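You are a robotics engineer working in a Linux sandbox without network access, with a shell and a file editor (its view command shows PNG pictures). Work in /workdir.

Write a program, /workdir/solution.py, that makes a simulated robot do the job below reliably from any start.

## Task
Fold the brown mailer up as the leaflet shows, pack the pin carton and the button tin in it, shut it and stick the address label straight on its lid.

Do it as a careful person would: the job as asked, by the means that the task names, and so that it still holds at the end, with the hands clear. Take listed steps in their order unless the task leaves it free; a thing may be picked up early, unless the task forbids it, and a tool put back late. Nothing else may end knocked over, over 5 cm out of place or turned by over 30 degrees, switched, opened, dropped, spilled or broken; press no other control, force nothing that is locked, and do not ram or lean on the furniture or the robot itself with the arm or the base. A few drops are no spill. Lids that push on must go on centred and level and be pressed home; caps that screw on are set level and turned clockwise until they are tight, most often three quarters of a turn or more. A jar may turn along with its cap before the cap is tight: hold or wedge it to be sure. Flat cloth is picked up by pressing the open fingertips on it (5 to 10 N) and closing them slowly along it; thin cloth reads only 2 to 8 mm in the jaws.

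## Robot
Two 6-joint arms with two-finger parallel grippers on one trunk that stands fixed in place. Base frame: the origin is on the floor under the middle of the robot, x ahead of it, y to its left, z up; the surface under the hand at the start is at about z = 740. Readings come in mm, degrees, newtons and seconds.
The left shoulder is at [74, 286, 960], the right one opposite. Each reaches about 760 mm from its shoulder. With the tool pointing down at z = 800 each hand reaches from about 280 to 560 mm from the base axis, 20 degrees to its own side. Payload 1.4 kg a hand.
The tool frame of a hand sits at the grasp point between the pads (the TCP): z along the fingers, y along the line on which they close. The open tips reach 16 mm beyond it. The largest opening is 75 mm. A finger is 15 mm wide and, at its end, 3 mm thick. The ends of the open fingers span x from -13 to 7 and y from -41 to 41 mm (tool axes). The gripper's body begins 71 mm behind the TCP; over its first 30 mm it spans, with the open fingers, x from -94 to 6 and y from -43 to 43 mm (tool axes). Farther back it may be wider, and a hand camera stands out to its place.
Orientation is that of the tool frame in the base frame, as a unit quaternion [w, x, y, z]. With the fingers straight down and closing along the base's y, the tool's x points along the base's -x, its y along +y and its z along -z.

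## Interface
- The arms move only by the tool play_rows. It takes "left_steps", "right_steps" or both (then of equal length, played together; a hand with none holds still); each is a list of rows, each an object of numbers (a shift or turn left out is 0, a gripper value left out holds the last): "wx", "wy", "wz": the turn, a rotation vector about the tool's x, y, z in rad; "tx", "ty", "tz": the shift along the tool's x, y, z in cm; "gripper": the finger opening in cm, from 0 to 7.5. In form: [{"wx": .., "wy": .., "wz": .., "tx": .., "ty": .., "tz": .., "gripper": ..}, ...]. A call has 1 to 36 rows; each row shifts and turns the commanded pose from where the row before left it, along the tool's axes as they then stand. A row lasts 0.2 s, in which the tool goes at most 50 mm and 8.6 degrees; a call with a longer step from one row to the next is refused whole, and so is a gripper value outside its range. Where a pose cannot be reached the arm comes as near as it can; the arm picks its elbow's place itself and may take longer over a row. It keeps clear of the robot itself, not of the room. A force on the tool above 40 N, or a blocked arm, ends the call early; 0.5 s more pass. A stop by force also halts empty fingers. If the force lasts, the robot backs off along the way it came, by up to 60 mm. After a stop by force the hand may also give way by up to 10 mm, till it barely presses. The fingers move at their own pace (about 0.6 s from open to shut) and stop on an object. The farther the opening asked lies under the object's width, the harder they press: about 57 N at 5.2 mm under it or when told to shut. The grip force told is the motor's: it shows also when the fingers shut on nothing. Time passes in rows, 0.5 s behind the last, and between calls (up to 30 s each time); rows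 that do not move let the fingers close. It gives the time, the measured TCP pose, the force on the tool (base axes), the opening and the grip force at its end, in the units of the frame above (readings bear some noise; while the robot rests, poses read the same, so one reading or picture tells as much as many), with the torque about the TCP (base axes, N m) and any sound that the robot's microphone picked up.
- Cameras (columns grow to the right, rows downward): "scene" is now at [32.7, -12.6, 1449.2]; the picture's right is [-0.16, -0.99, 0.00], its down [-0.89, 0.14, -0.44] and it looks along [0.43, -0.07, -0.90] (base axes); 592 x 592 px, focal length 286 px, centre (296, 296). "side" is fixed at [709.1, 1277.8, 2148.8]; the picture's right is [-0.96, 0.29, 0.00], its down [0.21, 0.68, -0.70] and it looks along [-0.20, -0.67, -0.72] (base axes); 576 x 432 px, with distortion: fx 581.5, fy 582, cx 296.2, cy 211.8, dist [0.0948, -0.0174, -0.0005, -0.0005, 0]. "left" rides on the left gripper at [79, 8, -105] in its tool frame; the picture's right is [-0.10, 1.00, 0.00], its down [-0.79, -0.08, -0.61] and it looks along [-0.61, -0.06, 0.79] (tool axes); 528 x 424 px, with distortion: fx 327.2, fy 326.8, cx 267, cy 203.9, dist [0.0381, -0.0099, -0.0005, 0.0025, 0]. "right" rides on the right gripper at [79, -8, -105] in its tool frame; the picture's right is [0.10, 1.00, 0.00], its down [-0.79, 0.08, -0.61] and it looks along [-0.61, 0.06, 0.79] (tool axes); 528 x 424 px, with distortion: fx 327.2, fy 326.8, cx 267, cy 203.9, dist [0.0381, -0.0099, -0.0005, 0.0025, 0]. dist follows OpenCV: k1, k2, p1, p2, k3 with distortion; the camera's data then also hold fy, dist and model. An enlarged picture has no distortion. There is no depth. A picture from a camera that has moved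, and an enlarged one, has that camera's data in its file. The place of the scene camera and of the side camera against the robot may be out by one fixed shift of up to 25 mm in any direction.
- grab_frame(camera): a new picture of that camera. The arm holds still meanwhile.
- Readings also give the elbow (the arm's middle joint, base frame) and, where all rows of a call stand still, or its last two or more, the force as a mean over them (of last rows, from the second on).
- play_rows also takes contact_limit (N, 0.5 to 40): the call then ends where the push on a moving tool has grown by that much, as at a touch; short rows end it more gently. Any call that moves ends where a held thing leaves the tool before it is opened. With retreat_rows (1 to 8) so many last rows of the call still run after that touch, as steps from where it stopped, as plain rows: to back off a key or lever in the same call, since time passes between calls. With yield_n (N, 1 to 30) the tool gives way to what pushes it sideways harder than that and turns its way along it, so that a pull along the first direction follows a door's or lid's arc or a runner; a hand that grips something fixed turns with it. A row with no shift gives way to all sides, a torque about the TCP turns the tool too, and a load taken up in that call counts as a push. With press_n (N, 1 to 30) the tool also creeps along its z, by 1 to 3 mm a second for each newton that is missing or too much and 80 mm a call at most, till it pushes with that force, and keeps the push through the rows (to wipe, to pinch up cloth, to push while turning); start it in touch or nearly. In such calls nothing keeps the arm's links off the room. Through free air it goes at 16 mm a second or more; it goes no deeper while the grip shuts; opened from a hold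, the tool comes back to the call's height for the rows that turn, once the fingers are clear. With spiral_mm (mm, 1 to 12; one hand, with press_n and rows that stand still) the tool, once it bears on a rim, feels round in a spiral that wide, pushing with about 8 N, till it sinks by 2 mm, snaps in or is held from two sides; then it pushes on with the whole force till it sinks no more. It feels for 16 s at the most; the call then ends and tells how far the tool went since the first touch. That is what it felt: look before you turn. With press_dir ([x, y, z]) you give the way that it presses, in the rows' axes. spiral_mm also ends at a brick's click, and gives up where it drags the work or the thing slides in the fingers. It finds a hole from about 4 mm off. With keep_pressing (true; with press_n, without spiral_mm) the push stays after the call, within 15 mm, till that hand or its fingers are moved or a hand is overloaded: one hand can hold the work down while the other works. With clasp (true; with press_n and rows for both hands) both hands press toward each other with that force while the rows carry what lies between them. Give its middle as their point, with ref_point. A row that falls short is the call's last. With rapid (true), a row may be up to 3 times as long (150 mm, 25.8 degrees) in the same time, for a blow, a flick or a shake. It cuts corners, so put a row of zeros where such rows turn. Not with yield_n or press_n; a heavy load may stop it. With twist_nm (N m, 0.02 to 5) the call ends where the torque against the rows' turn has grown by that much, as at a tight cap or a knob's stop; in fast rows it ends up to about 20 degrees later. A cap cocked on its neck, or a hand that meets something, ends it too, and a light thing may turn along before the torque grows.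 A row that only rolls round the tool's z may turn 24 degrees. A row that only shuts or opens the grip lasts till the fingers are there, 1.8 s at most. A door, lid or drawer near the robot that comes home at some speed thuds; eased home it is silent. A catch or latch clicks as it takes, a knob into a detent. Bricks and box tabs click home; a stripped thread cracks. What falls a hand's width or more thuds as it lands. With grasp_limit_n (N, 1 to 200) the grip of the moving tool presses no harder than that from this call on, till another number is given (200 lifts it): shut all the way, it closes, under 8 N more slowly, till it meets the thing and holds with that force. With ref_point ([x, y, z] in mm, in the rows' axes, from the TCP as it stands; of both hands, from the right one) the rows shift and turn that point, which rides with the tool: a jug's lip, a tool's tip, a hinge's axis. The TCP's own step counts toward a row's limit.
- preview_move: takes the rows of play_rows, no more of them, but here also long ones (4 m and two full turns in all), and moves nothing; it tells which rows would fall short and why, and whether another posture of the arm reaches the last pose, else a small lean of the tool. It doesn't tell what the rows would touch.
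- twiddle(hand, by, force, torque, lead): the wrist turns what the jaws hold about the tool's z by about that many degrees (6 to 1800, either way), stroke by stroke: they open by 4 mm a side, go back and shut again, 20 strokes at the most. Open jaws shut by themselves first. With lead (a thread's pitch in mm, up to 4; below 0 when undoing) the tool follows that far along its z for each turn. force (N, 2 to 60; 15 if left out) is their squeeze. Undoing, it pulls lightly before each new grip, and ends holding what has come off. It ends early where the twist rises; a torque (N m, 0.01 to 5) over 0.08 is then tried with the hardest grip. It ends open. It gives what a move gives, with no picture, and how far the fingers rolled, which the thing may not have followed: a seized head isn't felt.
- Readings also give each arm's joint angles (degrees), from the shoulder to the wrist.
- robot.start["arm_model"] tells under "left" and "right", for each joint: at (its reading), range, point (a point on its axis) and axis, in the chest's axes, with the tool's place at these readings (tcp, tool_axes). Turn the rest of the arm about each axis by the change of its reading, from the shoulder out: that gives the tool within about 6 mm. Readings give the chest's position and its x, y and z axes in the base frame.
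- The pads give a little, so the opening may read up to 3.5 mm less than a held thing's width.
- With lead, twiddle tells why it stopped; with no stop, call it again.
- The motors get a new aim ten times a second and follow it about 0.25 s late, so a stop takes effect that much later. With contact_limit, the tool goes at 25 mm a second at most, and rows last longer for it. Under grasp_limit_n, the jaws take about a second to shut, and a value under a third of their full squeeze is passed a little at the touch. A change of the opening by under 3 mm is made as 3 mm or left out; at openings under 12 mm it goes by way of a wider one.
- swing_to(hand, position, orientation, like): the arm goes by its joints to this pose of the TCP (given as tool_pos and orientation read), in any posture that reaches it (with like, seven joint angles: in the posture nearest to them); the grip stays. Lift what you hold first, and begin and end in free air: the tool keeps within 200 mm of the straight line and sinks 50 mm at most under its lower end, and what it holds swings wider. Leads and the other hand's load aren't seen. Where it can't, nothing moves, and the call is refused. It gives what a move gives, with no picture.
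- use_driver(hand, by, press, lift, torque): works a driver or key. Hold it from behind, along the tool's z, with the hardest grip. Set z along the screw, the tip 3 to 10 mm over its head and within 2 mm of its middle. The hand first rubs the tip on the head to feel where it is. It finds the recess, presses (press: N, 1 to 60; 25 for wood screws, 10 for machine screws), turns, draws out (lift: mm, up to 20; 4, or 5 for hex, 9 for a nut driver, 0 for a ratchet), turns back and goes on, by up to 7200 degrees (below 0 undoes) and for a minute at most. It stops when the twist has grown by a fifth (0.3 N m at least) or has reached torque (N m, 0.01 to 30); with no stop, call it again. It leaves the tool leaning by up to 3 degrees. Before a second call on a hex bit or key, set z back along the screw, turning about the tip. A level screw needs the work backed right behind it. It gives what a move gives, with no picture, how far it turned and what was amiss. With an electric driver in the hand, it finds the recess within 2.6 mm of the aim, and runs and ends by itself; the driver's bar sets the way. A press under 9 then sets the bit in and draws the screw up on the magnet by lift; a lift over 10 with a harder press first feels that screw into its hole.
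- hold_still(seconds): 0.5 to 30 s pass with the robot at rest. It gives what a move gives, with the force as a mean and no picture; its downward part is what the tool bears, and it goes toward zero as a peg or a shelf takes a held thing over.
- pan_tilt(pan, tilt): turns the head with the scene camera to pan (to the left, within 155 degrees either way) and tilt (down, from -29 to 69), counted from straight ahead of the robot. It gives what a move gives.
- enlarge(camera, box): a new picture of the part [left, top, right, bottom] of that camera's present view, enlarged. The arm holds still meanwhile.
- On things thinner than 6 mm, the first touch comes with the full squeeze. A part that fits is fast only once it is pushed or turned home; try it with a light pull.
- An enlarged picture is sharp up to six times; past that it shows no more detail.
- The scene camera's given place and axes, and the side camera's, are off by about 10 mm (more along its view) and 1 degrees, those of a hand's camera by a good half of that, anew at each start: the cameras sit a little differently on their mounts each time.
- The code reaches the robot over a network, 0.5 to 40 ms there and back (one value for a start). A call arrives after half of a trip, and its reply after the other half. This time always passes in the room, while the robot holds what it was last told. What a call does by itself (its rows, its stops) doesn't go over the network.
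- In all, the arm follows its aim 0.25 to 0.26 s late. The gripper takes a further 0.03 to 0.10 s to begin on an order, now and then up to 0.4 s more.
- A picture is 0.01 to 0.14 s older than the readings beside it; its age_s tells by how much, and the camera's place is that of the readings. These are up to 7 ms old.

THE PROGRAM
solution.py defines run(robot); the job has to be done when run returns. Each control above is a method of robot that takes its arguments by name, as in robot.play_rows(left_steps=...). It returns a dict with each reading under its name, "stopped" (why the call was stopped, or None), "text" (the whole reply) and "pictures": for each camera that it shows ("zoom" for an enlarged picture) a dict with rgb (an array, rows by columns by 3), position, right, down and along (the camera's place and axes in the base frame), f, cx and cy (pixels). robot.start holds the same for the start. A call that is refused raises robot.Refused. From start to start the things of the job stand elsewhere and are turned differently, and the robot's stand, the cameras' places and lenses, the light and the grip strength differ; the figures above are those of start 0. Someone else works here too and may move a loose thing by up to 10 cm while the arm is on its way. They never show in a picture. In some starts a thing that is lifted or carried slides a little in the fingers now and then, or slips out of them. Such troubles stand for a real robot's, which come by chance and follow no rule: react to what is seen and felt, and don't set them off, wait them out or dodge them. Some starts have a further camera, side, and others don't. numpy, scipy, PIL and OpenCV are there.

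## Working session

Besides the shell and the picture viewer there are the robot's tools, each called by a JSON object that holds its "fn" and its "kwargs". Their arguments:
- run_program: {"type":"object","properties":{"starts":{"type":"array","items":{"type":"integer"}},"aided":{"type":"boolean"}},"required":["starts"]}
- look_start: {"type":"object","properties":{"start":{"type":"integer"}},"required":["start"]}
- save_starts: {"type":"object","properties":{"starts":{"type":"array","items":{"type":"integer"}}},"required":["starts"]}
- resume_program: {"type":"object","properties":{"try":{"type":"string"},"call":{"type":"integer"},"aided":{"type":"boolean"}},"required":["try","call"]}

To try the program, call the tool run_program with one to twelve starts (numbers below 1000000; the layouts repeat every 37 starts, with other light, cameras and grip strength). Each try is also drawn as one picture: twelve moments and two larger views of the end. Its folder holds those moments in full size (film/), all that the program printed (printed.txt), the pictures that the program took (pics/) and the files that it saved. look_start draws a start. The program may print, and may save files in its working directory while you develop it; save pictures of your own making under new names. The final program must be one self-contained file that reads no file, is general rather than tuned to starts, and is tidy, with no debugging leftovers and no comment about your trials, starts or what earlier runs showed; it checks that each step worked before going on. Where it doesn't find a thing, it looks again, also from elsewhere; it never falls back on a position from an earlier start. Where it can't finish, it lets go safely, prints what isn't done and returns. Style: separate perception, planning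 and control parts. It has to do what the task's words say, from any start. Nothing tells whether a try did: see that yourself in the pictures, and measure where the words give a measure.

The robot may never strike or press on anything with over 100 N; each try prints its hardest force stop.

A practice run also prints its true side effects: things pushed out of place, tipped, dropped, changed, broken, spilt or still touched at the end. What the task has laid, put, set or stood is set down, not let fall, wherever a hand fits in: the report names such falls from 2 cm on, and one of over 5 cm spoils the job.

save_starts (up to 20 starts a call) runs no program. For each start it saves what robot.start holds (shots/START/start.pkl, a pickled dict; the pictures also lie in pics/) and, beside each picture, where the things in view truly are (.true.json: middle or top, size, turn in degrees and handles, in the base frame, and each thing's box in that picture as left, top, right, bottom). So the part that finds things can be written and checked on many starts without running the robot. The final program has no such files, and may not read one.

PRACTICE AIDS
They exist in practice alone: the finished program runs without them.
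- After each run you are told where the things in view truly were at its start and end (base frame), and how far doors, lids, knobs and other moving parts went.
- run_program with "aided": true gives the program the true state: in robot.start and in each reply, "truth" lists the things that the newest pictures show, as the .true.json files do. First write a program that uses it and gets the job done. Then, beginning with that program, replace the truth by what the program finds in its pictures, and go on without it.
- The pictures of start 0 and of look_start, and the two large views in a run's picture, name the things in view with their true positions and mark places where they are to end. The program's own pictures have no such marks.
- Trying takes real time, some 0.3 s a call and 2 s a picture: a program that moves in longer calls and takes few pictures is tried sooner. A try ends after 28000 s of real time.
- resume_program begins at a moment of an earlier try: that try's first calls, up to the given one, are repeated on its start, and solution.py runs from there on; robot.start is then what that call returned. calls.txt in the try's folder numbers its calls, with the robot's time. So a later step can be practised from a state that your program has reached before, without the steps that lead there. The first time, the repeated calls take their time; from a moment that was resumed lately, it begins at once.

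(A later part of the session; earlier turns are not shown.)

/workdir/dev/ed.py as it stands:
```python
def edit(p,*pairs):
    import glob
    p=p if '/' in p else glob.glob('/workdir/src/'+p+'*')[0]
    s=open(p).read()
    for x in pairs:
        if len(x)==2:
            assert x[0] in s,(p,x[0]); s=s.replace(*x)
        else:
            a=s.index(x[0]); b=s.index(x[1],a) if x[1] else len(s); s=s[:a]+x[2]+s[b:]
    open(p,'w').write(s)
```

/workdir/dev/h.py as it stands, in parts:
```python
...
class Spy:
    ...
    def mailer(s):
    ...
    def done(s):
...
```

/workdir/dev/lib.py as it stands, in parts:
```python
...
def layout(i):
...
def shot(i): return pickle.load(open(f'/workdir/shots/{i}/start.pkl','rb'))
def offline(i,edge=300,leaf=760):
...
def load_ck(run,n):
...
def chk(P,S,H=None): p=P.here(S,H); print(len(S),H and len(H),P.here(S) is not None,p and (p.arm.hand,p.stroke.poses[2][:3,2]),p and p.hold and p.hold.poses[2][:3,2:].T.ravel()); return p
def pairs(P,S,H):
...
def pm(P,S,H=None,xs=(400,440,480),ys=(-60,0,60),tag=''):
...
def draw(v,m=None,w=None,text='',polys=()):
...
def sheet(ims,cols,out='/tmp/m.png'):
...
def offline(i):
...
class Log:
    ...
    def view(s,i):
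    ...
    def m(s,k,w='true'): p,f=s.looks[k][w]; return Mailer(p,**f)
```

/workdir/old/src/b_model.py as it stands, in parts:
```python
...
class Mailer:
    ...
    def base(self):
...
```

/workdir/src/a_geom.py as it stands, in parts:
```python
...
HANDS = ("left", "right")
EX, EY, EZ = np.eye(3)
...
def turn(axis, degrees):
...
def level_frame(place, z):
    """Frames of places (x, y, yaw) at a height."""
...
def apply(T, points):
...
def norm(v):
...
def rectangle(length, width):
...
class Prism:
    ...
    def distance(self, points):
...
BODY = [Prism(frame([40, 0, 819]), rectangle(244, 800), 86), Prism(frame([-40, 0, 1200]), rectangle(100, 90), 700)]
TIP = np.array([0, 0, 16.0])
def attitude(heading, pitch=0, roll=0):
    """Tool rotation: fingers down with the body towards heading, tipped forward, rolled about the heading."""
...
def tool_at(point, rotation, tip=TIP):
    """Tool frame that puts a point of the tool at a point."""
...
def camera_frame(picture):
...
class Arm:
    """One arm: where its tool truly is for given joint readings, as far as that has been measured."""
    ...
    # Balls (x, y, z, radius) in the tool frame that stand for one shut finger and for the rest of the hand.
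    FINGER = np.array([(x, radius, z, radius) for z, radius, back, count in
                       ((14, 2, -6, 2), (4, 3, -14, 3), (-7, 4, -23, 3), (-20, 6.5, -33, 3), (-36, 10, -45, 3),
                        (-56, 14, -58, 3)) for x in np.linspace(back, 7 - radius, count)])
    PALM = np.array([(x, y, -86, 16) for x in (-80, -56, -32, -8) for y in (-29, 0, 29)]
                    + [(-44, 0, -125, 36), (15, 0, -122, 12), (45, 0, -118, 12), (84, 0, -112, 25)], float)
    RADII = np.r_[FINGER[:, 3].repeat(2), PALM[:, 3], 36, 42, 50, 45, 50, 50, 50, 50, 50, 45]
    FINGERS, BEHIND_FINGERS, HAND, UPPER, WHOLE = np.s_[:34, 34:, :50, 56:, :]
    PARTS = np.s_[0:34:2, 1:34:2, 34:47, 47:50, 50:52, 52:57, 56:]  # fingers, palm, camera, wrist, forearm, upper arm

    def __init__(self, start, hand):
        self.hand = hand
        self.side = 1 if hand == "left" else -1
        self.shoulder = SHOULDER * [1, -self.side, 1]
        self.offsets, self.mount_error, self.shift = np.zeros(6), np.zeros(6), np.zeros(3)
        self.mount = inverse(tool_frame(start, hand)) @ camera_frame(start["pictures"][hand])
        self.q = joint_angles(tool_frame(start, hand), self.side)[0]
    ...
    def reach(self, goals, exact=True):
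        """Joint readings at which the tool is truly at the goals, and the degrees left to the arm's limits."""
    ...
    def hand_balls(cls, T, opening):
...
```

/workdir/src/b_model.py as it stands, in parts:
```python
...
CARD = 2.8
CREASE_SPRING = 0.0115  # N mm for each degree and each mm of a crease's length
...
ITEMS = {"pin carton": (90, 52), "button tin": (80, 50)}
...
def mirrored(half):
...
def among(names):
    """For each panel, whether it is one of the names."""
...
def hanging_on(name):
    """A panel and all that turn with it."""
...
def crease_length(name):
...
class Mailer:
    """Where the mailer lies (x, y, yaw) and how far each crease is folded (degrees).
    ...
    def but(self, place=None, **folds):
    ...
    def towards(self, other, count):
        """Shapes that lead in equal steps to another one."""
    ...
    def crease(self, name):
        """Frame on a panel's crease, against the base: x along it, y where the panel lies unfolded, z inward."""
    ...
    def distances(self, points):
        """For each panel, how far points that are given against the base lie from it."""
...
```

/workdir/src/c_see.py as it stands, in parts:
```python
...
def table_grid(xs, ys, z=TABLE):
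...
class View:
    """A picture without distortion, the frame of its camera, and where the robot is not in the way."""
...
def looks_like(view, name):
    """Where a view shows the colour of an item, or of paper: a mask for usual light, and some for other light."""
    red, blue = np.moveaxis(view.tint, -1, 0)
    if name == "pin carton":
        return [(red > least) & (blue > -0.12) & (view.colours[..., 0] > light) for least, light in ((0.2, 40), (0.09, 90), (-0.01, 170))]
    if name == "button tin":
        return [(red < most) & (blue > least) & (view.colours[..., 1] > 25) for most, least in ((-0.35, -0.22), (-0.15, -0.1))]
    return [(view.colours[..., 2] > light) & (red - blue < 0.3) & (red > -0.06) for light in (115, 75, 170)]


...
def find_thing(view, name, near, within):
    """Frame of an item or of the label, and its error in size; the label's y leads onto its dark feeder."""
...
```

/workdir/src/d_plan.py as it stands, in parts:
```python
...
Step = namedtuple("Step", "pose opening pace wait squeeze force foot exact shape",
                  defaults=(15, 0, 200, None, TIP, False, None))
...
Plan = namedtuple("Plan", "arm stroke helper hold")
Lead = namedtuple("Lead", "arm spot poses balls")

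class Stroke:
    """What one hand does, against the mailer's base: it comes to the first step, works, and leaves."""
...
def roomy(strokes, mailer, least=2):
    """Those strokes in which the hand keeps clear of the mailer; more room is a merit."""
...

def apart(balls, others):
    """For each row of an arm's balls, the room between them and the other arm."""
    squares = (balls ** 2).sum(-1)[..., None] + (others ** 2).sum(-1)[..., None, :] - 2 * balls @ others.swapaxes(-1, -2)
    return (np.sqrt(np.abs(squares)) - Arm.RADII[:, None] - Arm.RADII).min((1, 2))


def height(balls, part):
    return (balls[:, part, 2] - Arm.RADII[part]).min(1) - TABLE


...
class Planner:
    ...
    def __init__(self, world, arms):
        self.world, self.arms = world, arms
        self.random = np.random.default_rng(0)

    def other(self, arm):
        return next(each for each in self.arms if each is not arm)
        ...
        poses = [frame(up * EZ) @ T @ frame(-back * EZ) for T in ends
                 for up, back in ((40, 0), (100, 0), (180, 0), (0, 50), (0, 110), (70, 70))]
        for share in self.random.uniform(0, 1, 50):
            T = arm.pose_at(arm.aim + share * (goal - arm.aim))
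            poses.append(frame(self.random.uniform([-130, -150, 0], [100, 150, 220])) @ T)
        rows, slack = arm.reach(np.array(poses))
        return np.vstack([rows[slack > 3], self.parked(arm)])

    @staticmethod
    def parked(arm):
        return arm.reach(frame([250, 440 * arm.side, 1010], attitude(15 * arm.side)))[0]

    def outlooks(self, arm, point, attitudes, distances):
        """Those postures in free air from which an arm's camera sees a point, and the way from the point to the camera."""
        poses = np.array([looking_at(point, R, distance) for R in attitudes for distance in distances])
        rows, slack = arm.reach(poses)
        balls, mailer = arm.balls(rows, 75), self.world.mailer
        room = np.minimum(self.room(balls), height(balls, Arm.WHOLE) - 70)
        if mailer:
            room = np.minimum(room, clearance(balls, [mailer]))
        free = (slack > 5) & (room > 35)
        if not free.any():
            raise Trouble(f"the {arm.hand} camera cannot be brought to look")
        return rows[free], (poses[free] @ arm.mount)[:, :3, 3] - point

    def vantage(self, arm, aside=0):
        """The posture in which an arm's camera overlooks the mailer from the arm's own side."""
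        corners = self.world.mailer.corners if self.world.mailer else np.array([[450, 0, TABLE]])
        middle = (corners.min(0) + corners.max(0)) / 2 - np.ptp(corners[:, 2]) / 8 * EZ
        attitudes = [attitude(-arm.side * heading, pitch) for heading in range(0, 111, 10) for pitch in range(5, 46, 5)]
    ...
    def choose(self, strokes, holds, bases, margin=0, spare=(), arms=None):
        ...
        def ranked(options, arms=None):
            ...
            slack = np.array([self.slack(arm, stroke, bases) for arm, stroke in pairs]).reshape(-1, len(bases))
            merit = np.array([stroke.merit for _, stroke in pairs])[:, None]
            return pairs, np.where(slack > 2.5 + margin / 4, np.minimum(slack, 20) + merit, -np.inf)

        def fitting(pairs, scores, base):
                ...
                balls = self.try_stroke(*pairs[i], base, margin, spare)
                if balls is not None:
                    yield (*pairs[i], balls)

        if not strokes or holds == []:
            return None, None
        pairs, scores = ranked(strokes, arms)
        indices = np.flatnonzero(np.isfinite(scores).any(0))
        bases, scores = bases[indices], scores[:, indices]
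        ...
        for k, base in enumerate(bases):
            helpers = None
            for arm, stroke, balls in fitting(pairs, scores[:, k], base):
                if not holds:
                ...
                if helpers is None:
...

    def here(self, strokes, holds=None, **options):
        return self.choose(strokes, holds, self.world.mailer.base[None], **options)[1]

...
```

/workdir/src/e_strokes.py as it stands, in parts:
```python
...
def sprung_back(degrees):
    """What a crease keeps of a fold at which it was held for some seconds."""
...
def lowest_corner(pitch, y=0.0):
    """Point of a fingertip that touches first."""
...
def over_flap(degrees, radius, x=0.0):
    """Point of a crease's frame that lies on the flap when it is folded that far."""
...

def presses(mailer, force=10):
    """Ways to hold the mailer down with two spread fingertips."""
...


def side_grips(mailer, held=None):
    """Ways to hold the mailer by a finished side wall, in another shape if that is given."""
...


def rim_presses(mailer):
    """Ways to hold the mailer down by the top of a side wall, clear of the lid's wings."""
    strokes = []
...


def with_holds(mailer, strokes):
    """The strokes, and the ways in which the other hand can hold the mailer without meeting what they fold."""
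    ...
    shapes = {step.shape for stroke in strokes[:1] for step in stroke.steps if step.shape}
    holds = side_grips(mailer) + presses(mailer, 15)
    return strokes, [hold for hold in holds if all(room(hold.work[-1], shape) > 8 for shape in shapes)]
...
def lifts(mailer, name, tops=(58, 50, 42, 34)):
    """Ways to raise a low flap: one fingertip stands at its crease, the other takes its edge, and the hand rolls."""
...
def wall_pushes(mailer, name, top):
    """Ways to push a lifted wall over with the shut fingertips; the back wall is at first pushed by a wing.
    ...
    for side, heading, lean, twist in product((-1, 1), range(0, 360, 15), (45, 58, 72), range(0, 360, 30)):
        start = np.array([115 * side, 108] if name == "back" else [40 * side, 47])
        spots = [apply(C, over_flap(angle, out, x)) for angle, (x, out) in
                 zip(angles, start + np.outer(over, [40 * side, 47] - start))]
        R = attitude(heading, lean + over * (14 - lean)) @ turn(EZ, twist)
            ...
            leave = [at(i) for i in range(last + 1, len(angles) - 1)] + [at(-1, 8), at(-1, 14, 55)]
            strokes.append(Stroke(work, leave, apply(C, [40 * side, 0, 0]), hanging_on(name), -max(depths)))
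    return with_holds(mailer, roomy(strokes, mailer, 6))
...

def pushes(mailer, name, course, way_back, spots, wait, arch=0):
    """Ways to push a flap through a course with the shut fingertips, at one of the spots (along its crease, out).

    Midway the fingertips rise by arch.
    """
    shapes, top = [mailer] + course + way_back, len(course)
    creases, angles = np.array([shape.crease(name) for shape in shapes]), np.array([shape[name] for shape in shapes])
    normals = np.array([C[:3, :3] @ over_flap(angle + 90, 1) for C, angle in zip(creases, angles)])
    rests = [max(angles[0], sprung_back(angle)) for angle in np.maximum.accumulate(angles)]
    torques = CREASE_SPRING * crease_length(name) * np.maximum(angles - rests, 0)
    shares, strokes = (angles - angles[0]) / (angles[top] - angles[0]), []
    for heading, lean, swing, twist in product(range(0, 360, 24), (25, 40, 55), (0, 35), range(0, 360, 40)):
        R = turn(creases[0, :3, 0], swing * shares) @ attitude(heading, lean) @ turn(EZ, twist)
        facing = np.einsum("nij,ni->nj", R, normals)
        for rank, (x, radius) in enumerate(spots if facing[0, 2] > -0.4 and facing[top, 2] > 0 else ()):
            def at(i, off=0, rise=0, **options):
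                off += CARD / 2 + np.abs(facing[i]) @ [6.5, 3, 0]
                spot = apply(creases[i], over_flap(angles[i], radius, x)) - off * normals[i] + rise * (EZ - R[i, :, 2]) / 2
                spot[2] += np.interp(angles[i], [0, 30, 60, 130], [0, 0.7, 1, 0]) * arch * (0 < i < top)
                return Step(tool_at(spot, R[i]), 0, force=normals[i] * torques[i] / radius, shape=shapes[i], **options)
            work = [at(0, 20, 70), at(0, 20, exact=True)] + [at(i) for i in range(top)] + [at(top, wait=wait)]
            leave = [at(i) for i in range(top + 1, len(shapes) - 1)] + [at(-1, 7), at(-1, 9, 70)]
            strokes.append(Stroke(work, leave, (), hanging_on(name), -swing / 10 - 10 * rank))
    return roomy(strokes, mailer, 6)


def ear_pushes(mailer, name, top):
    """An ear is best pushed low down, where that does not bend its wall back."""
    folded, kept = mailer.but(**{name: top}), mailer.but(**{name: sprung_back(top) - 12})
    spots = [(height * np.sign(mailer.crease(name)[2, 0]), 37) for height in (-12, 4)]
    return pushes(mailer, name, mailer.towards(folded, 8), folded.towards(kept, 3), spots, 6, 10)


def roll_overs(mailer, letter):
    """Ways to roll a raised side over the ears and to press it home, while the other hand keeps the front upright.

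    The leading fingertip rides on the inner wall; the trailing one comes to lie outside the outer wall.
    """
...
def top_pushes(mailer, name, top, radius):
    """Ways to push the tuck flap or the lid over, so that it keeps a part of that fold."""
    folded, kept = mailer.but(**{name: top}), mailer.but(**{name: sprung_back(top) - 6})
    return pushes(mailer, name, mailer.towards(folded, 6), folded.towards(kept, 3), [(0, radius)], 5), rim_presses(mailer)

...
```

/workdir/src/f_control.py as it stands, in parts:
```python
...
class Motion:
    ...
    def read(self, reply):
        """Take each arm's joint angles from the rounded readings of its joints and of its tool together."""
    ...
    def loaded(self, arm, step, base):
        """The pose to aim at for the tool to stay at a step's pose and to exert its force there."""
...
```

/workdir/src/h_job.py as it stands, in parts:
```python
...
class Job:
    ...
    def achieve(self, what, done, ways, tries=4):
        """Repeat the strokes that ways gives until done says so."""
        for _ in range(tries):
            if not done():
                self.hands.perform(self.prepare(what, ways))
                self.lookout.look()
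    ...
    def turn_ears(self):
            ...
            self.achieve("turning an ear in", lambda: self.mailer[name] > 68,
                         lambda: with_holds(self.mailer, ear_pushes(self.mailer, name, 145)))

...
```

```bash
cd /workdir && python3 - <<'E'
exec(open('dev/ed.py').read())
edit('e',('def pushes(','def roll_overs','''def pushes(mailer, name, course, way_back, spots, wait, arch=0):
    """Ways to push a flap through a course with the shut fingertips, at one of the spots (along its crease, out).

    With arch, they rise by that much midway, and no other part of the fingers may touch first.
    """
    shapes, top = [mailer] + course + way_back, len(course)
    creases, angles = np.array([shape.crease(name) for shape in shapes]), np.array([shape[name] for shape in shapes])
    normals = np.array([C[:3, :3] @ over_flap(angle + 90, 1) for C, angle in zip(creases, angles)])
    rests = [max(angles[0], sprung_back(angle)) for angle in np.maximum.accumulate(angles)]
    torques = CREASE_SPRING * crease_length(name) * np.maximum(angles - rests, 0)
    lifted = arch * np.interp(angles, [0, 30, 60, 130], [0, 0.7, 1, 0]) * (np.arange(len(angles)) < top)
    shares, strokes = (angles - angles[0]) / (angles[top] - angles[0]), []
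    for heading, lean, swing, twist in product(range(0, 360, 18), (25, 40, 55), (0, 30, 55), range(0, 360, 40)):
        R = turn(creases[0, :3, 0], swing * shares) @ attitude(heading, lean) @ turn(EZ, twist)
        facing = np.einsum("nij,ni->nj", R, normals)
        ahead = (Arm.FINGER[:14, :3] - TIP) @ [facing[:, 0], abs(facing[:, 1]), facing[:, 2]] + Arm.FINGER[:14, 3:]
        if facing[0, 2] < -0.4 or facing[top, 2] < 0 or (ahead.argmax(0)[lifted > 2] > 4).any():
            continue
        for rank, (x, radius) in enumerate(spots):
            def at(i, off=0, rise=0, **options):
                spot = apply(creases[i], over_flap(angles[i], radius, x)) + lifted[i] * EZ + rise * (EZ - R[i, :, 2]) / 2
                pose = tool_at(spot - (off + CARD / 2 + ahead[:2, i].max()) * normals[i], R[i])
                return Step(pose, 0, force=normals[i] * torques[i] / radius, shape=shapes[i], **options)
            work = [at(0, 20, 70), at(0, 20, exact=True)] + [at(i) for i in range(top)] + [at(top, wait=wait)]
            leave = [at(i) for i in range(top + 1, len(shapes) - 1)] + [at(-1, 7), at(-1, 9, 70)]
            strokes.append(Stroke(work, leave, (), hanging_on(name), -swing / 10 - 20 * rank))
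    return roomy(strokes, mailer, 6)


def ear_pushes(mailer, name, top):
    """An ear that is pushed high up bends its wall in, and jams on the card below."""
    folded, kept = mailer.but(**{name: top}), mailer.but(**{name: sprung_back(top) - 12})
    spots = [(-12 * np.sign(mailer.crease(name)[2, 0]), 37)]
    return pushes(mailer, name, mailer.towards(folded, 8), folded.towards(kept, 3), spots, 6, 7)


'''))
E
cat dev/maps.py; cat > /tmp/a.py <<'E'
exec(open('/workdir/dev/lib.py').read())
W,P=offline(28)
for f,n in ((dict(back_earR=-25),'back_earR'),(dict(back_earR=80),'front_earR'),(dict(back_earR=-25),'front_earR')):
    W.mailer=m=Mailer([440,0,-90],**{**dict(front=88,back=88,front_earR=-25,front_earL=-25,back_earL=-25),**f})
    t=time.time(); S=ear_pushes(m,n,145); print(time.time()-t); pm(P,S,tag=n); chk(P,S)
E
python3 /tmp/a.py
```

```text
exec(open('/workdir/dev/lib.py').read())
W,P=offline(28); pl=[430,0,-90]
ears={n+l:72 for n in('front_ear','back_ear') for l in 'LR'}
hR=dict(outerR=90,topR=90,innerR=90,front_earR=90,back_earR=90); hL=dict(outerL=90,topL=90,innerL=90,front_earL=90,back_earL=90)
box=dict(front=90,back=90,**hR,**hL); wb=dict(box,wingL=92,wingR=92)
ST={'liftF':({},lambda m:(lifts(m,'front',[58,50]),None)),
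'liftB':(dict(front=28),lambda m:(lifts(m,'back'),None)),
'pushB':(dict(front=28,back=32),lambda m:wall_pushes(m,'back',153)),
'pushF':(dict(front=28,back=88),lambda m:wall_pushes(m,'front',153)),
**{n:(dict(front=88,back=88),lambda m,n=n:with_holds(m,ear_pushes(m,n,145))) for n in ('back_earR','front_earR')},
'sideR':(dict(ears,front=88,back=88),lambda m:side_lifts(m,'R')),
'nudge':(dict(ears,front=88,back=80,outerR=47),lambda m:wall_pushes(m,'back',94)),
'rollR':(dict(ears,front=88,back=88,outerR=47,innerR=4),lambda m:roll_overs(m,'R')),
'sideL':({**ears,**hR,'front':90,'back':90},lambda m:side_lifts(m,'L')),
'rollL':({**ears,**hR,'front':90,'back':90,'outerL':47,'innerL':4},lambda m:roll_overs(m,'L')),
'drop':(box,lambda m:(item_drops(m,item_grip(31),52,6,34),None)),
'wing1':(box,lambda m:(pinch_folds(m,'wingR',[104]),wall_holds(m,m))),
'wing2':(dict(box,wingR=55),lambda m:(wing_squeezes(m,'R'),wall_holds(m,m))),
'tuck1':(wb,tuck_folds),
'tuck2':(dict(wb,tuck=47),lambda m:top_pushes(m,'tuck',116,38)),
'lid1':(dict(wb,tuck=60),lambda m:top_pushes(m,'lid',58,84)),
'tuckin':(dict(wb,tuck=60,lid=27),tuck_ins),
}
def go(k):
    import io,contextlib
    f,w=ST[k]; W.mailer=m=Mailer(pl,**f); b=io.StringIO()
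    with contextlib.redirect_stdout(b): pm(P,*w(m),xs=(360,400,440,480),tag=k)
    return b.getvalue()
if __name__=='__main__':
    from multiprocessing import Pool
    for o in Pool(2).imap(go,sys.argv[1:] or ST): print(o,end='')
0.2138054370880127
back_earR 6 None
400 .....rrrR........ | .....rrrR........ | ......rrR........
440 ....rrrr_........ | .....rrrR........ | .....rrrR........
480 ....rrrr_........ | .....rrr_........ | ll...rrr_........
6 None False None None
0.21696209907531738
front_earR 10 None
400 ........Rrrrrr... | ........_rrrrr... | ........_.rrrr...
440 ........Rrrrr.... | ........_rrrr.... | .....ll._rrrr....
480 ..l.....Rrrr..... | ..lll..rRrrr..... | ...lll.rRrrr.....
10 None False None None
0.21849632263183594
front_earR 16 None
400 ........Rrrrrrr.. | ........_rrrrrr.. | .......l_rrrrr...
440 ll.....rRrrrrr... | l....l.rRrrrr.... | l....ll.Rrrrr....
480 llll...rRrrrr.... | lllll..rRrrr..... | .llllllrRrrr.....
16 None True ('right', array([-0.2,  0.6, -0.8])) None
```

```bash
cd /workdir && python3 - <<'E'
exec(open('dev/ed.py').read())
edit('e',("(ahead.argmax(0)[lifted > 2] > 4).any()","(ahead.argmax(0)[(lifted > 2) & (angles < 55)] > 4).any()"))
E
python3 /tmp/a.py
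```

```text
0.2791304588317871
back_earR 6 None
400 .....rrrR........ | .....rrrR........ | ......rrR........
440 ....rrrr_........ | .....rrrR........ | .....rrrR........
480 ....rrrr_........ | .....rrr_........ | ll...rrr_........
6 None False None None
0.2924344539642334
front_earR 10 None
400 ........Rrrrrr... | ........_rrrrr... | ........_.rrrr...
440 ........Rrrrr.... | ........_rrrr.... | .....ll._rrrr....
480 ..l.....Rrrr..... | ..lll..rRrrr..... | ...lll.rRrrr.....
10 None False None None
0.27477049827575684
front_earR 16 None
400 ........Rrrrrrr.. | ........_rrrrrr.. | .......l_rrrrr...
440 ll.....rRrrrrr... | l....l.rRrrrr.... | l....ll.Rrrrr....
480 llll...rRrrrr.... | lllll..rRrrr..... | .llllllrRrrr.....
16 None True ('right', array([-0.2,  0.6, -0.8])) None
```

```bash
cd /workdir && cat > /tmp/a.py <<'E'
exec(open('/workdir/dev/lib.py').read())
W,P=offline(28)
for f,n,top in ((dict(back_earR=-25),'back_earR',90),(dict(back_earR=45),'back_earR',145),(dict(back_earR=80),'front_earR',80),(dict(back_earR=80,front_earR=40),'front_earR',145),(dict(front_earR=40),'front_earR',145),(dict(front_earR=80),'back_earR',145)):
    W.mailer=m=Mailer([440,0,-90],**{**dict(front=88,back=88,front_earR=-25,front_earL=-25,back_earL=-25),**f})
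    t=time.time(); S=ear_pushes(m,n,top); pm(P,S,tag=n+str(f))
E
python3 /tmp/a.py
```

```text
back_earR{'back_earR': -25} 44 None
400 ..rrrrrrR........ | ..rrrrrrR........ | .rrrrrrrR........
440 .rrrrrrr_........ | rrrrrrrrR........ | lrrrrrrrR........
480 rrrrrrrr_........ | lrrrrrrr_........ | llrrrrrr_........
back_earR{'back_earR': 45} 28 None
400 .ll.rrrrRrrrr.... | ..llrrrrRrrrr.... | ..lllrrrRrrrr....
440 lllrrrrrRrrr..... | llllrrrrRrrr..... | lllllrrrRrrr.....
480 lllrrrrrRrr...... | llllrrrrRrr...... | lllllrrrRrr......
front_earR{'back_earR': 80} 182 None
400 rr...rlrRrrrrrrrr | r....rllRrrrrrrrr | .....rllLrrrrrrrr
440 rllllllrRrrrrrrrr | rrllllllRrrrrrrrr | rrllllllLrrrrrrrr
480 rllllllrRrrrrrrrr | rrllllllRrrrrrrr. | rrllllllRrrrrrrr.
front_earR{'back_earR': 80, 'front_earR': 40} 11 None
400 ......rrRrrrrrr.. | .....rrrRrrrrr... | ......lrRrrrrr...
440 .....rrrRrrrr.... | ....lrrrRrrrr.... | ....lllrRrrrr....
480 lll.rrrrRrrr..... | lllllrrrRrrr..... | llllllrrRrrr.....
front_earR{'front_earR': 40} 27 None
400 ......rrRrrrrrr.. | .....rrrRrrrrrr.. | .....llrRrrrrr...
440 ll.l.rrrRrrrrr... | l..lllrrRrrrr.... | l..llllrRrrrr....
480 llllrrrrRrrrr.... | lllllrrrRrrr..... | llllllrrRrrr.....
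back_earR{'front_earR': 80} 2 None
400 .....r.._........ | .....rr._........ | ......r._........
440 ....rr.._........ | .....r.._........ | .....rr._........
480 ....r..._........ | .....r.._........ | .....r.._........
```

```bash
cd /workdir && python3 - <<'E'
exec(open('dev/ed.py').read())
edit('e',('def pushes(','def roll_overs','''def pushes(mailer, name, top, spot, wait, arch=0):
    """Ways to push a flap over with the shut fingertips at a spot (along its crease, out); midway they rise by arch."""
    folded, kept = mailer.but(**{name: top}), mailer.but(**{name: sprung_back(top) - top / 14})
    shapes, last = [mailer] + mailer.towards(folded, 8) + folded.towards(kept, 3), 8
    creases, angles = np.array([shape.crease(name) for shape in shapes]), np.array([shape[name] for shape in shapes])
    normals = np.array([C[:3, :3] @ over_flap(angle + 90, 1) for C, angle in zip(creases, angles)])
    rests = [max(angles[0], sprung_back(angle)) for angle in np.maximum.accumulate(angles)]
    forces = normals * CREASE_SPRING * crease_length(name) * np.maximum(angles - rests, 0)[:, None] / spot[1]
    points = np.array([apply(C, over_flap(angle, spot[1], spot[0])) for C, angle in zip(creases, angles)])
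    points[:last, 2] += arch * np.interp(angles[:last], [0, 30, 60, 130], [0, 0.7, 1, 0])
    shares, strokes = (angles - angles[0]) / (top - angles[0]), []
    for heading, lean, swing, twist in product(range(0, 360, 18), (25, 40, 55), (0, 30, 55), range(0, 360, 40)):
        R = turn(creases[0, :3, 0], swing * shares) @ attitude(heading, lean) @ turn(EZ, twist)
        facing = np.einsum("nij,ni->nj", R, normals)

        def at(i, off=0, rise=0, **options):
            off += CARD / 2 + np.abs(facing[i]) @ [6.5, 3, 0]
            pose = tool_at(points[i] - off * normals[i] + rise * (EZ - R[i, :, 2]) / 2, R[i])
            return Step(pose, 0, force=forces[i], shape=shapes[i], **options)
        if facing[0, 2] > -0.4 and facing[last, 2] > 0:
            work = [at(0, 20, 70), at(0, 20, exact=True)] + [at(i) for i in range(last)] + [at(last, wait=wait)]
            leave = [at(i) for i in range(last + 1, len(shapes) - 1)] + [at(-1, 7), at(-1, 9, 70)]
            strokes.append(Stroke(work, leave, (), hanging_on(name), top / 2 - swing / 10))
    return roomy(strokes, mailer, 6)


def ear_pushes(mailer, name):
    """Ways to turn an ear in, wholly or by half. Pushed high up, it would bend its wall in and jam on the card below."""
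    def low(step):
        balls, radii = Arm.hand_balls(step.pose[None], 0)[0, Arm.FINGERS], Arm.RADII[Arm.FINGERS]
        return (step.shape.distances(balls)[among([name])][0] > radii)[balls[:, 2] > 34].all()
    spot = (-12 * np.sign(mailer.crease(name)[2, 0]), 37)
    strokes = [stroke for top in (145, 90) if top > mailer[name] + 60 for stroke in pushes(mailer, name, top, spot, top / 24, 7)]
    return with_holds(mailer, [stroke for stroke in strokes
                               if all(low(step) for step in stroke.work if 5 < step.shape[name] < 50)])


'''),
('''    folded, kept = mailer.but(**{name: top}), mailer.but(**{name: sprung_back(top) - 6})
    return pushes(mailer, name, mailer.towards(folded, 6), folded.towards(kept, 3), [(0, radius)], 5), rim_presses(mailer)''',
'''    return pushes(mailer, name, top, (0, radius), 5), rim_presses(mailer)'''),
('def presses(','def side_grips','''def presses(mailer, force=22):
    """Ways to hold the mailer down with the fingertips; it turns the less the nearer to its middle they are."""
    spots = mirrored([(50, -15), (50, 15), (128, -25), (128, 0), (128, 25), (180, 0)]) + [(0, y) for y in (-70, 0, 80, 150)]
    blank, strokes = Mailer(mailer.place), []
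    for (x, y), heading, pitch in product(spots, range(0, 360, 20), (8, 22, 36)):
        R, tip = attitude(heading, pitch), lowest_corner(pitch)
        if blank.distances(np.array([x, y, 0]))[mailer.flat].min() <= 0:
            def at(z, back=0):
                return tool_at(np.array([x, y, z]) - back * R[:, 2], R, tip)
            above, on = Step(at(25, 50), 0, 25), Step(at(1), 0, 5)
            strokes.append(Stroke([above, Step(at(8), 0, 25), on, on._replace(force=-force * EZ, foot=tip)],
                                  [on, Step(at(12), 0, 8), above], [x, y, 0], (), -np.hypot(x, y) / 3))
    return roomy(strokes, mailer, 6)


'''),
("presses(mailer, 15)","presses(mailer)"),
('''        start = np.array([115 * side, 108] if name == "back" else [40 * side, 47])''','''        start = np.array([110 * side, 108] if name == "back" else [24 * side, 47])'''),
("[40 * side, 47] - start","[24 * side, 47] - start"),("apply(C, [40 * side, 0, 0])","apply(C, [24 * side, 0, 0])"))
edit('d',('''                if balls is not None:
                    yield (*pairs[i], balls)''','''                if balls is not None:
                    yield (*pairs[i], balls, scores[i])'''),
('''            helpers = None
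''','''        return None, None

    def here''','''            helpers, plans = None, []
            for arm, stroke, balls, score in islice(fitting(pairs, scores[:, k], base), 40):
                if not holds:
                    return indices[k], Plan(arm, stroke, None, None)
                if helpers is None:
                    helpers = list(fitting(helping, help_scores[:, k], base))
                for helper, hold, others, help_score in helpers:
                    room = apart(balls, others[len(hold.work) - 1]).min() if helper is not arm else 0
                    if room > 18 + margin / 2:
                        plans.append((score + help_score + min(room, 40), Plan(arm, stroke, helper, hold)))
                    if room > 40:
                        break
            if plans:
                return indices[k], max(plans, key=lambda each: each[0])[1]
'''),
('''            merit = np.array([stroke.merit for _, stroke in pairs])[:, None]
''','''            merit = np.array([stroke.merit + self.random.uniform(0, self.whim) for _, stroke in pairs])[:, None]
'''),
('''        self.random = np.random.default_rng(0)
''','''        self.random = np.random.default_rng(0)
        self.whim = 0  # how much merit may be given up for doing a thing in another way
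'''))
edit('h',('lambda: with_holds(self.mailer, ear_pushes(self.mailer, name, 145)))','lambda: ear_pushes(self.mailer, name), 6)'),
('''        for _ in range(tries):
            if not done():
''','''        for count in range(tries):
            if not done():
                self.planner.whim = 5 * count
'''))
edit('dev/maps.py',("with_holds(m,ear_pushes(m,n,145))","ear_pushes(m.but(front_earR=-20,back_earR=-20 if n[0]=='b' else 75),n)"))
E
cat > /tmp/a.py <<'E'
exec(open('/workdir/dev/lib.py').read())
W,P=offline(28); W.things={}
for f,n in ((dict(back_earR=-25),'back_earR'),(dict(back_earR=45),'back_earR'),(dict(back_earR=80),'front_earR'),(dict(back_earR=80,front_earR=40),'front_earR'),(dict(back_earR=80,front_earR=80),'back_earL')):
    W.mailer=m=Mailer([440,0,-90],**{**dict(front=88,back=88,front_earR=-25,front_earL=-25,back_earL=-25),**f})
    t=time.time(); S=ear_pushes(m,n); pm(P,*S,tag=n+str(f)); chk(P,*S)
for f,n in ((dict(front=28,back=32),'back'),(dict(front=28,back=88),'front'),(dict(front=28,back=32),'front'),(dict(front=88,back=32),'back')):
    W.mailer=m=Mailer([440 if n=='front' else 400,0,-90],**f); S=wall_pushes(m,n,150); pm(P,*S,tag=n+str(f)); chk(P,*S)
E
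time python3 /tmp/a.py
```

```text
back_earR{'back_earR': -25} 78 177
400 ..rrrrrrR........ | ..rrrrrrRr....... | .rrrrrrrRr.......
440 .rrrrrrrR........ | rrrrrrrrR........ | rrrrrrrrR........
480 rrrrrrrr_........ | rrrrrrrr_........ | rrrrrrrr_........
78 177 True ('right', array([-0.8,  0. , -0.6])) [ 0.3  0.5 -0.8 -2.1 -3.6 17.8]
back_earR{'back_earR': 45} 30 177
400 ....rrrrRrrrrr... | ..rrrrrrRrrrrr... | ..rrrrrrRrrrrr...
440 rrrrrrrrRrrrrr... | rrrrrrrrRrrrrr... | rrrrrrrrRrrrrr...
480 rrrrrrrrRrrrr.... | rrrrrrrrRrrrr.... | rrrrrrrrRrrrr....
30 177 True ('right', array([-0.5,  0.7, -0.6])) [ 0.3  0.5 -0.8 -2.1 -3.6 17.8]
front_earR{'back_earR': 80} 196 147
400 l.....rrRrrrrrrrr | l.....rrRrrrrrrrr | ......rrRrrrrrrrr
440 rrlrrrrrRrrrrrrrr | rrlrrrrrRrrrrrrrr | ...rrrrrRrrrrrrrr
480 lrrlrrrrRrrrrrrr. | rrrrrrrrRrrrrrrr. | rrrrrrrrRrrrrrrr.
196 147 True ('right', array([-0.6,  0.2, -0.8])) [ 0.1  0.6 -0.8 -0.7 -4.1 17.8]
front_earR{'back_earR': 80, 'front_earR': 40} 13 148
400 ......rrRrrrrrr.. | .....rrrRrrrrr... | ......rrRrrrrr...
440 .....rrrRrrrr.... | .....rrrRrrrr.... | ......rrRrrrr....
480 ....rrrrRrrr..... | .....rrrRrrr..... | ......rrRrrr.....
13 148 True ('right', array([-0.6,  0. , -0.8])) [ 0.3  0.5 -0.8 -2.1 -3.6 17.8]
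back_earL{'back_earR': 80, 'front_earR': 80} 78 159
400 .......lLlllllll. | .......lLllllll.. | ........Lllllll..
440 ........Lllllllll | ........Lllllllll | ........Llllllll.
480 ........_llllllll | ........_llllllll | ........_llllllll
78 159 True ('left', array([ 0.8,  0. , -0.6])) [-0.5  0.4 -0.8  3.2 -2.7 17.8]
back{'front': 28, 'back': 32} 116 6
400 ....rrrrLllll.... | ....rrrr_llll.... | ....rrrrRllll....
440 .....rr._lll..... | .....rrr_lll..... | .....rrr_.ll.....
480 ......r._........ | ......r._.l...... | ........_.l......
116 6 False None None
front{'front': 28, 'back': 88} 242 74
400 ...r..l._.r...... | ......l._.r...... | ......l._.r..l...
440 ...rrlllLllrlrr.. | ..lrrllrLrrrllr.. | ..llrlrrRrrrll...
480 ...lrrrrLrlrrr... | ...lllrrRlrrrr... | ...lllrlRllllr...
242 74 True ('left', array([ 0. ,  0.7, -0.7])) [ -0.6   0.   -0.8 184.1  -0.   17.8]
front{'front': 28, 'back': 32} 386 206
400 lllllll._.rrrrrrr | lllllll._.rrrrrrr | lllllll._.rrrrrrr
440 ..llllllLllrrrrrr | lllllllrLlrrrrrrr | llllllrrRrrrrrr..
480 llllllllLllrrrrrr | llllllllRrrrrrrrr | llllllrrRrrrrrrrr
386 206 True ('right', array([-0.5,  0.5, -0.7])) [   0.6    0.    -0.8 -132.1   25.    17.8]
back{'front': 88, 'back': 32} 116 6
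400 ....rrrrLllll.... | ....rrrr_llll.... | ....rrrrRllll....
440 .....rr._lll..... | .....rrr_lll..... | .....rrr_.ll.....
480 ......r._........ | ......r._.l...... | ........_.l......
116 6 False None None
real	4m42.998s
user	4m41.120s
sys	0m0.112s
```

```bash
cd /workdir && python3 - <<'E'
exec(open('dev/ed.py').read())
edit('d',('def apart(','def height','''def apart(balls, others, part=Arm.WHOLE):
    """For each row of an arm's balls, the room between them and the other arm."""
    balls, others, radii = balls[..., part, :], others[..., part, :], Arm.RADII[part]
    squares = (balls ** 2).sum(-1)[..., None] + (others ** 2).sum(-1)[..., None, :] - 2 * balls @ others.swapaxes(-1, -2)
    return (np.sqrt(np.abs(squares)) - radii[:, None] - radii).min((-1, -2))


'''),
('''            helpers, plans = None, []
''','''        return None, None

    def here''','''            workers = list(islice(fitting(pairs, scores[:, k], base), 24 if holds else 1))
            if workers and not holds:
                return indices[k], Plan(workers[0].arm, workers[0].stroke, None, None)
            plan = workers and self.team(workers, list(fitting(helping, help_scores[:, k], base)), 18 + margin / 2)
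            if plan:
                return indices[k], plan
'''),
("yield (*pairs[i], balls, scores[i])","yield Option(*pairs[i], balls, scores[i])"),
('''    def here(''','''    @staticmethod
    def team(workers, helpers, least):
        """The best plan in which a working and a holding arm keep at least so far apart."""
        best, most = None, -np.inf
        held = np.reshape([each.balls[len(each.stroke.work) - 1] for each in helpers], (-1, 1, len(Arm.RADII), 3))
        for worker in workers:
            others = np.flatnonzero([each.arm is not worker.arm for each in helpers])
            for i, rough in zip(others, apart(worker.balls[::2], held[others], Arm.FEW).min(1)):
                score = worker.score + helpers[i].score
                if rough > least and score + min(rough, 40) > most:
                    room = apart(worker.balls, held[i]).min()
                    if room > least and score + min(room, 40) > most:
                        best, most = Plan(*worker[:2], *helpers[i][:2]), score + min(room, 40)
        return best

    def here('''),
('''Lead = namedtuple(''','''Option = namedtuple("Option", "arm stroke balls score")
Lead = namedtuple('''))
edit('a',("    PARTS = np","    FEW = [0, 34, 36, 43, 45, 49, 51, 52]\n    PARTS = np"))
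E
cat > /tmp/a.py <<'E'
exec(open('/workdir/dev/lib.py').read())
d=load_ck('104_start18',111); P=d['planner']; P.whim=0; W=d['world']; m=W.mailer; mo=d['motion']
p=P.here(lifts(m,'front')); a=p.arm
for st in p.stroke.steps:
    for T in (m.base@st.pose,mo.loaded(a,st,m.base)):
        B=a.balls(a.reach(T)[0],st.opening); D=BODY[0].distance(B)[0]-Arm.RADII; print(D.min().round(),D.argmin(),B[0,D.argmin()],end=' | ')
    print()
L=Log('104_start0'); n=len(L.views); print(n); t=layout(0)['button tin']; T=level_frame([*t['centre'][:2],t['yaw']],757)
sheet([draw(L.view(i),w=330,polys=[apply(T,rectangle(80,50))]) for i in range(n-16,n-4)],4)
E
python3 /tmp/a.py; cat runs/104_start0/printed.txt | cut -c1-150
```

```text
20.0 32 [194.4 -84.1 872.2] | 20.0 32 [194.4 -84.1 872.2] | 
19.0 32 [194.8 -83.6 818.3] | 19.0 32 [194.8 -83.6 818.3] | 
19.0 32 [194.8 -83.6 813.3] | 19.0 32 [194.8 -83.6 813.3] | 
20.0 32 [196.3 -83.8 813.9] | 3.0 32 [ 179.3 -101.6  808.6] | 
31.0 32 [206.7 -84.9 814.5] | 14.0 32 [ 189.7 -102.9  808.4] | 
53.0 59 [  80.9 -288.3  959.8] | 53.0 59 [  80.9 -288.3  959.8] | 
53.0 59 [  81.6 -289.3  959.8] | 53.0 59 [  81.6 -289.3  959.8] | 
53.0 59 [  82.1 -290.1  959.8] | 53.0 59 [  82.1 -290.1  959.8] | 
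53.0 59 [  80.4 -287.6  959.8] | 53.0 59 [  80.4 -287.6  959.8] | 
44.0 2 [208.2 -74.8 776.4] | 48.0 32 [223.5 -88.1 843. ] | 
44.0 2 [208. -75. 800.] | 44.0 2 [208. -75. 800.] | 
22.0 26 [192.7 -81.5 871.1] | 22.0 26 [192.7 -81.5 871.1] | 
54
cal [ 448.8 -152.    57.7] [ 450. -156.   57.] 117
    address label err [ 0.8 -2.2] -0.7 at [ 281. -442.  815.]
    pin carton err [ 3.  -0.3] -0.0 at [343. 343. 748.]
{name} is not to be seen")
<run_path>.Trouble: the button tin is not to be seen

real 159 cpu 16
```

View /tmp/m.png

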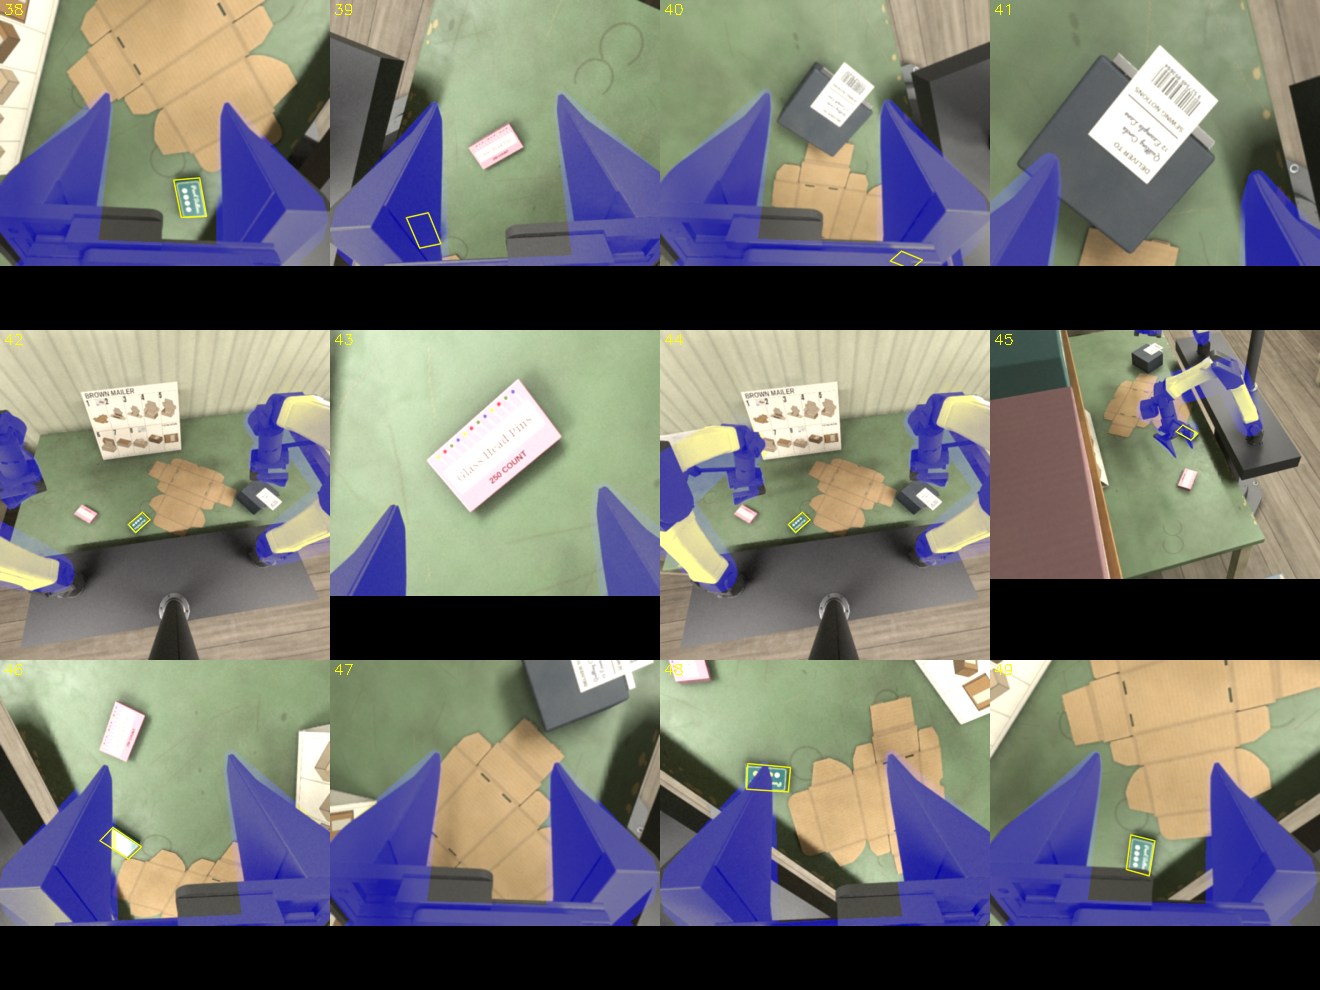

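```bash
cd /workdir && cat > /tmp/a.py <<'E'
exec(open('/workdir/dev/lib.py').read())
L=Log('104_start0'); t=layout(0)['button tin']; T=level_frame([*t['centre'][:2],t['yaw']],757); ims=[]
for i in (38,42,49):
    v=L.view(i); print(find_thing(v,'button tin',[420,0,748],680)[1],find_thing(v,'button tin',T[:3,3],150)[1])
    g=apply(T,table_grid(np.arange(-60,60,.5),np.arange(-50,50,.5),0)); ti=v.at(v.tint,g)
    print(np.percentile(ti[50:190,60:140].reshape(-1,2),[10,30,50,70,90],axis=0).T*100)
    ims+=[np.clip(v.at(v.colours,g)[...,::-1]*1.2,0,255).astype('u1')]+[np.dstack([v.at(k,g)*255]*3).astype('u1') for k in looks_like(v,'button tin')]
sheet(ims,9)
E
python3 /tmp/a.py
```

```text
10.831993103027344 11.427101135253906
[[-40.2 -34.  -25.7 -15.5  -6.9]
 [-13.2  -7.4  -5.9  -4.7  -3.7]]
23.662857055664062 22.176067352294922
[[-42.7 -30.4 -20.5 -14.   -7.8]
 [-13.9  -9.9  -7.4  -5.7  -4.5]]
16.35199737548828 15.9207763671875
[[-36.8 -28.9 -20.5 -13.6  -4.8]
 [-13.   -7.9  -6.2  -5.2  -4.1]]
```

View /tmp/m.png

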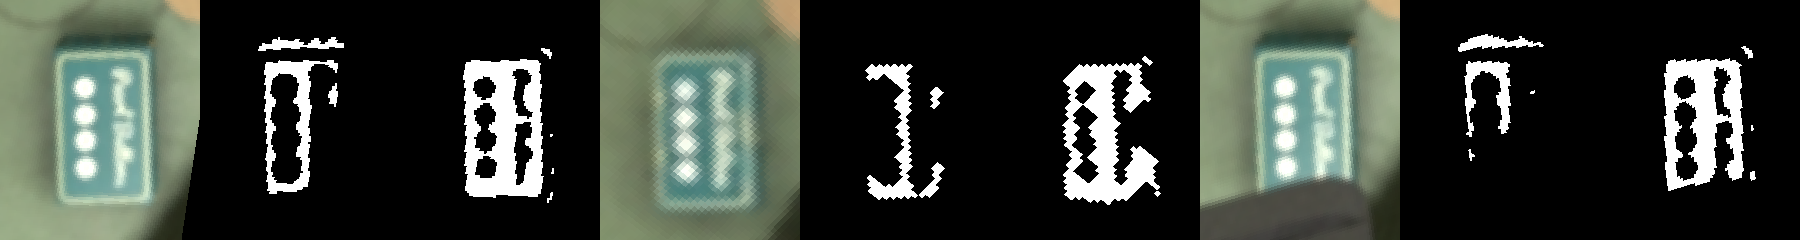

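```bash
cd /workdir && python3 - <<'E'
exec(open('dev/ed.py').read())
edit('c',('''        return [(red < most) & (blue > least) & (view.colours[..., 1] > 25) for most, least in ((-0.35, -0.22), (-0.15, -0.1))]''',
'''        return [(red < most) & (blue > least) & (blue < 0.08) & (view.colours[..., 1] > light)
                for most, least, light in ((-0.35, -0.22, 25), (-0.22, -0.22, 25), (-0.05, -0.19, 55), (-0.02, -0.12, 110))]'''))
E
cat > /tmp/a.py <<'E'
exec(open('/workdir/dev/lib.py').read())
L=Log('104_start0'); t=layout(0)['button tin']; T=level_frame([*t['centre'][:2],t['yaw']],757); ims=[]
for i in (38,42,49,50,51,52):
    v=L.view(i); print(find_thing(v,'button tin',[420,0,748],680)[1],find_thing(v,'button tin',T[:3,3]-[0,0,8],150)[1])
    g=apply(T,table_grid(np.arange(-60,60,.8),np.arange(-50,50,.8),0)); ti=v.at(v.tint,g)
    ims+=[np.clip(v.at(v.colours,g)[...,::-1]*1.2,0,255).astype('u1')]+[np.dstack([v.at(k,g)*255]*3).astype('u1') for k in looks_like(v,'button tin')]
sheet(ims,10)
for name in ITEMS:
  out=[]
  for i in range(37):
    st=shot(i); t=layout(i).get(name); 
    if not t: continue
    p=st['pictures']['scene']; v=View(p,camera_frame(p),[Arm(st,h).standing for h in HANDS]); F,e=find_thing(v,name,[420,0,748],680)
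    if v.at(v.free,np.array(t['centre'],float)[None])[0]: out.append(f"{i}:{e:.0f}"+('' if F is None or norm(F[:2,3]-t['centre'][:2])<50 else '!'))
  print(name,*out)
E
python3 /tmp/a.py
```

```text
8.812751770019531 3.2289276123046875
6.0160064697265625 4.679893493652344
15.888191223144531 13.854812622070312
inf inf
41.20193862915039 inf
61.75368309020996 58.40000343322754
pin carton 0:18! 1:4 2:2! 3:7 4:2 8:4 9:5 13:21! 14:10 16:10! 17:17 20:6! 21:0 22:32 23:9 24:3 25:46 29:6! 30:14 31:3 32:3 34:3
button tin 1:7 2:11 4:3 5:5 6:9 7:9 8:4 9:10 10:7 11:6 13:3 14:4 15:6 16:6 18:6 19:26 20:4! 21:5 22:4 23:4! 24:4 25:4 26:2 27:11 28:42 29:6! 30:2 32:5 35:9 36:6
```

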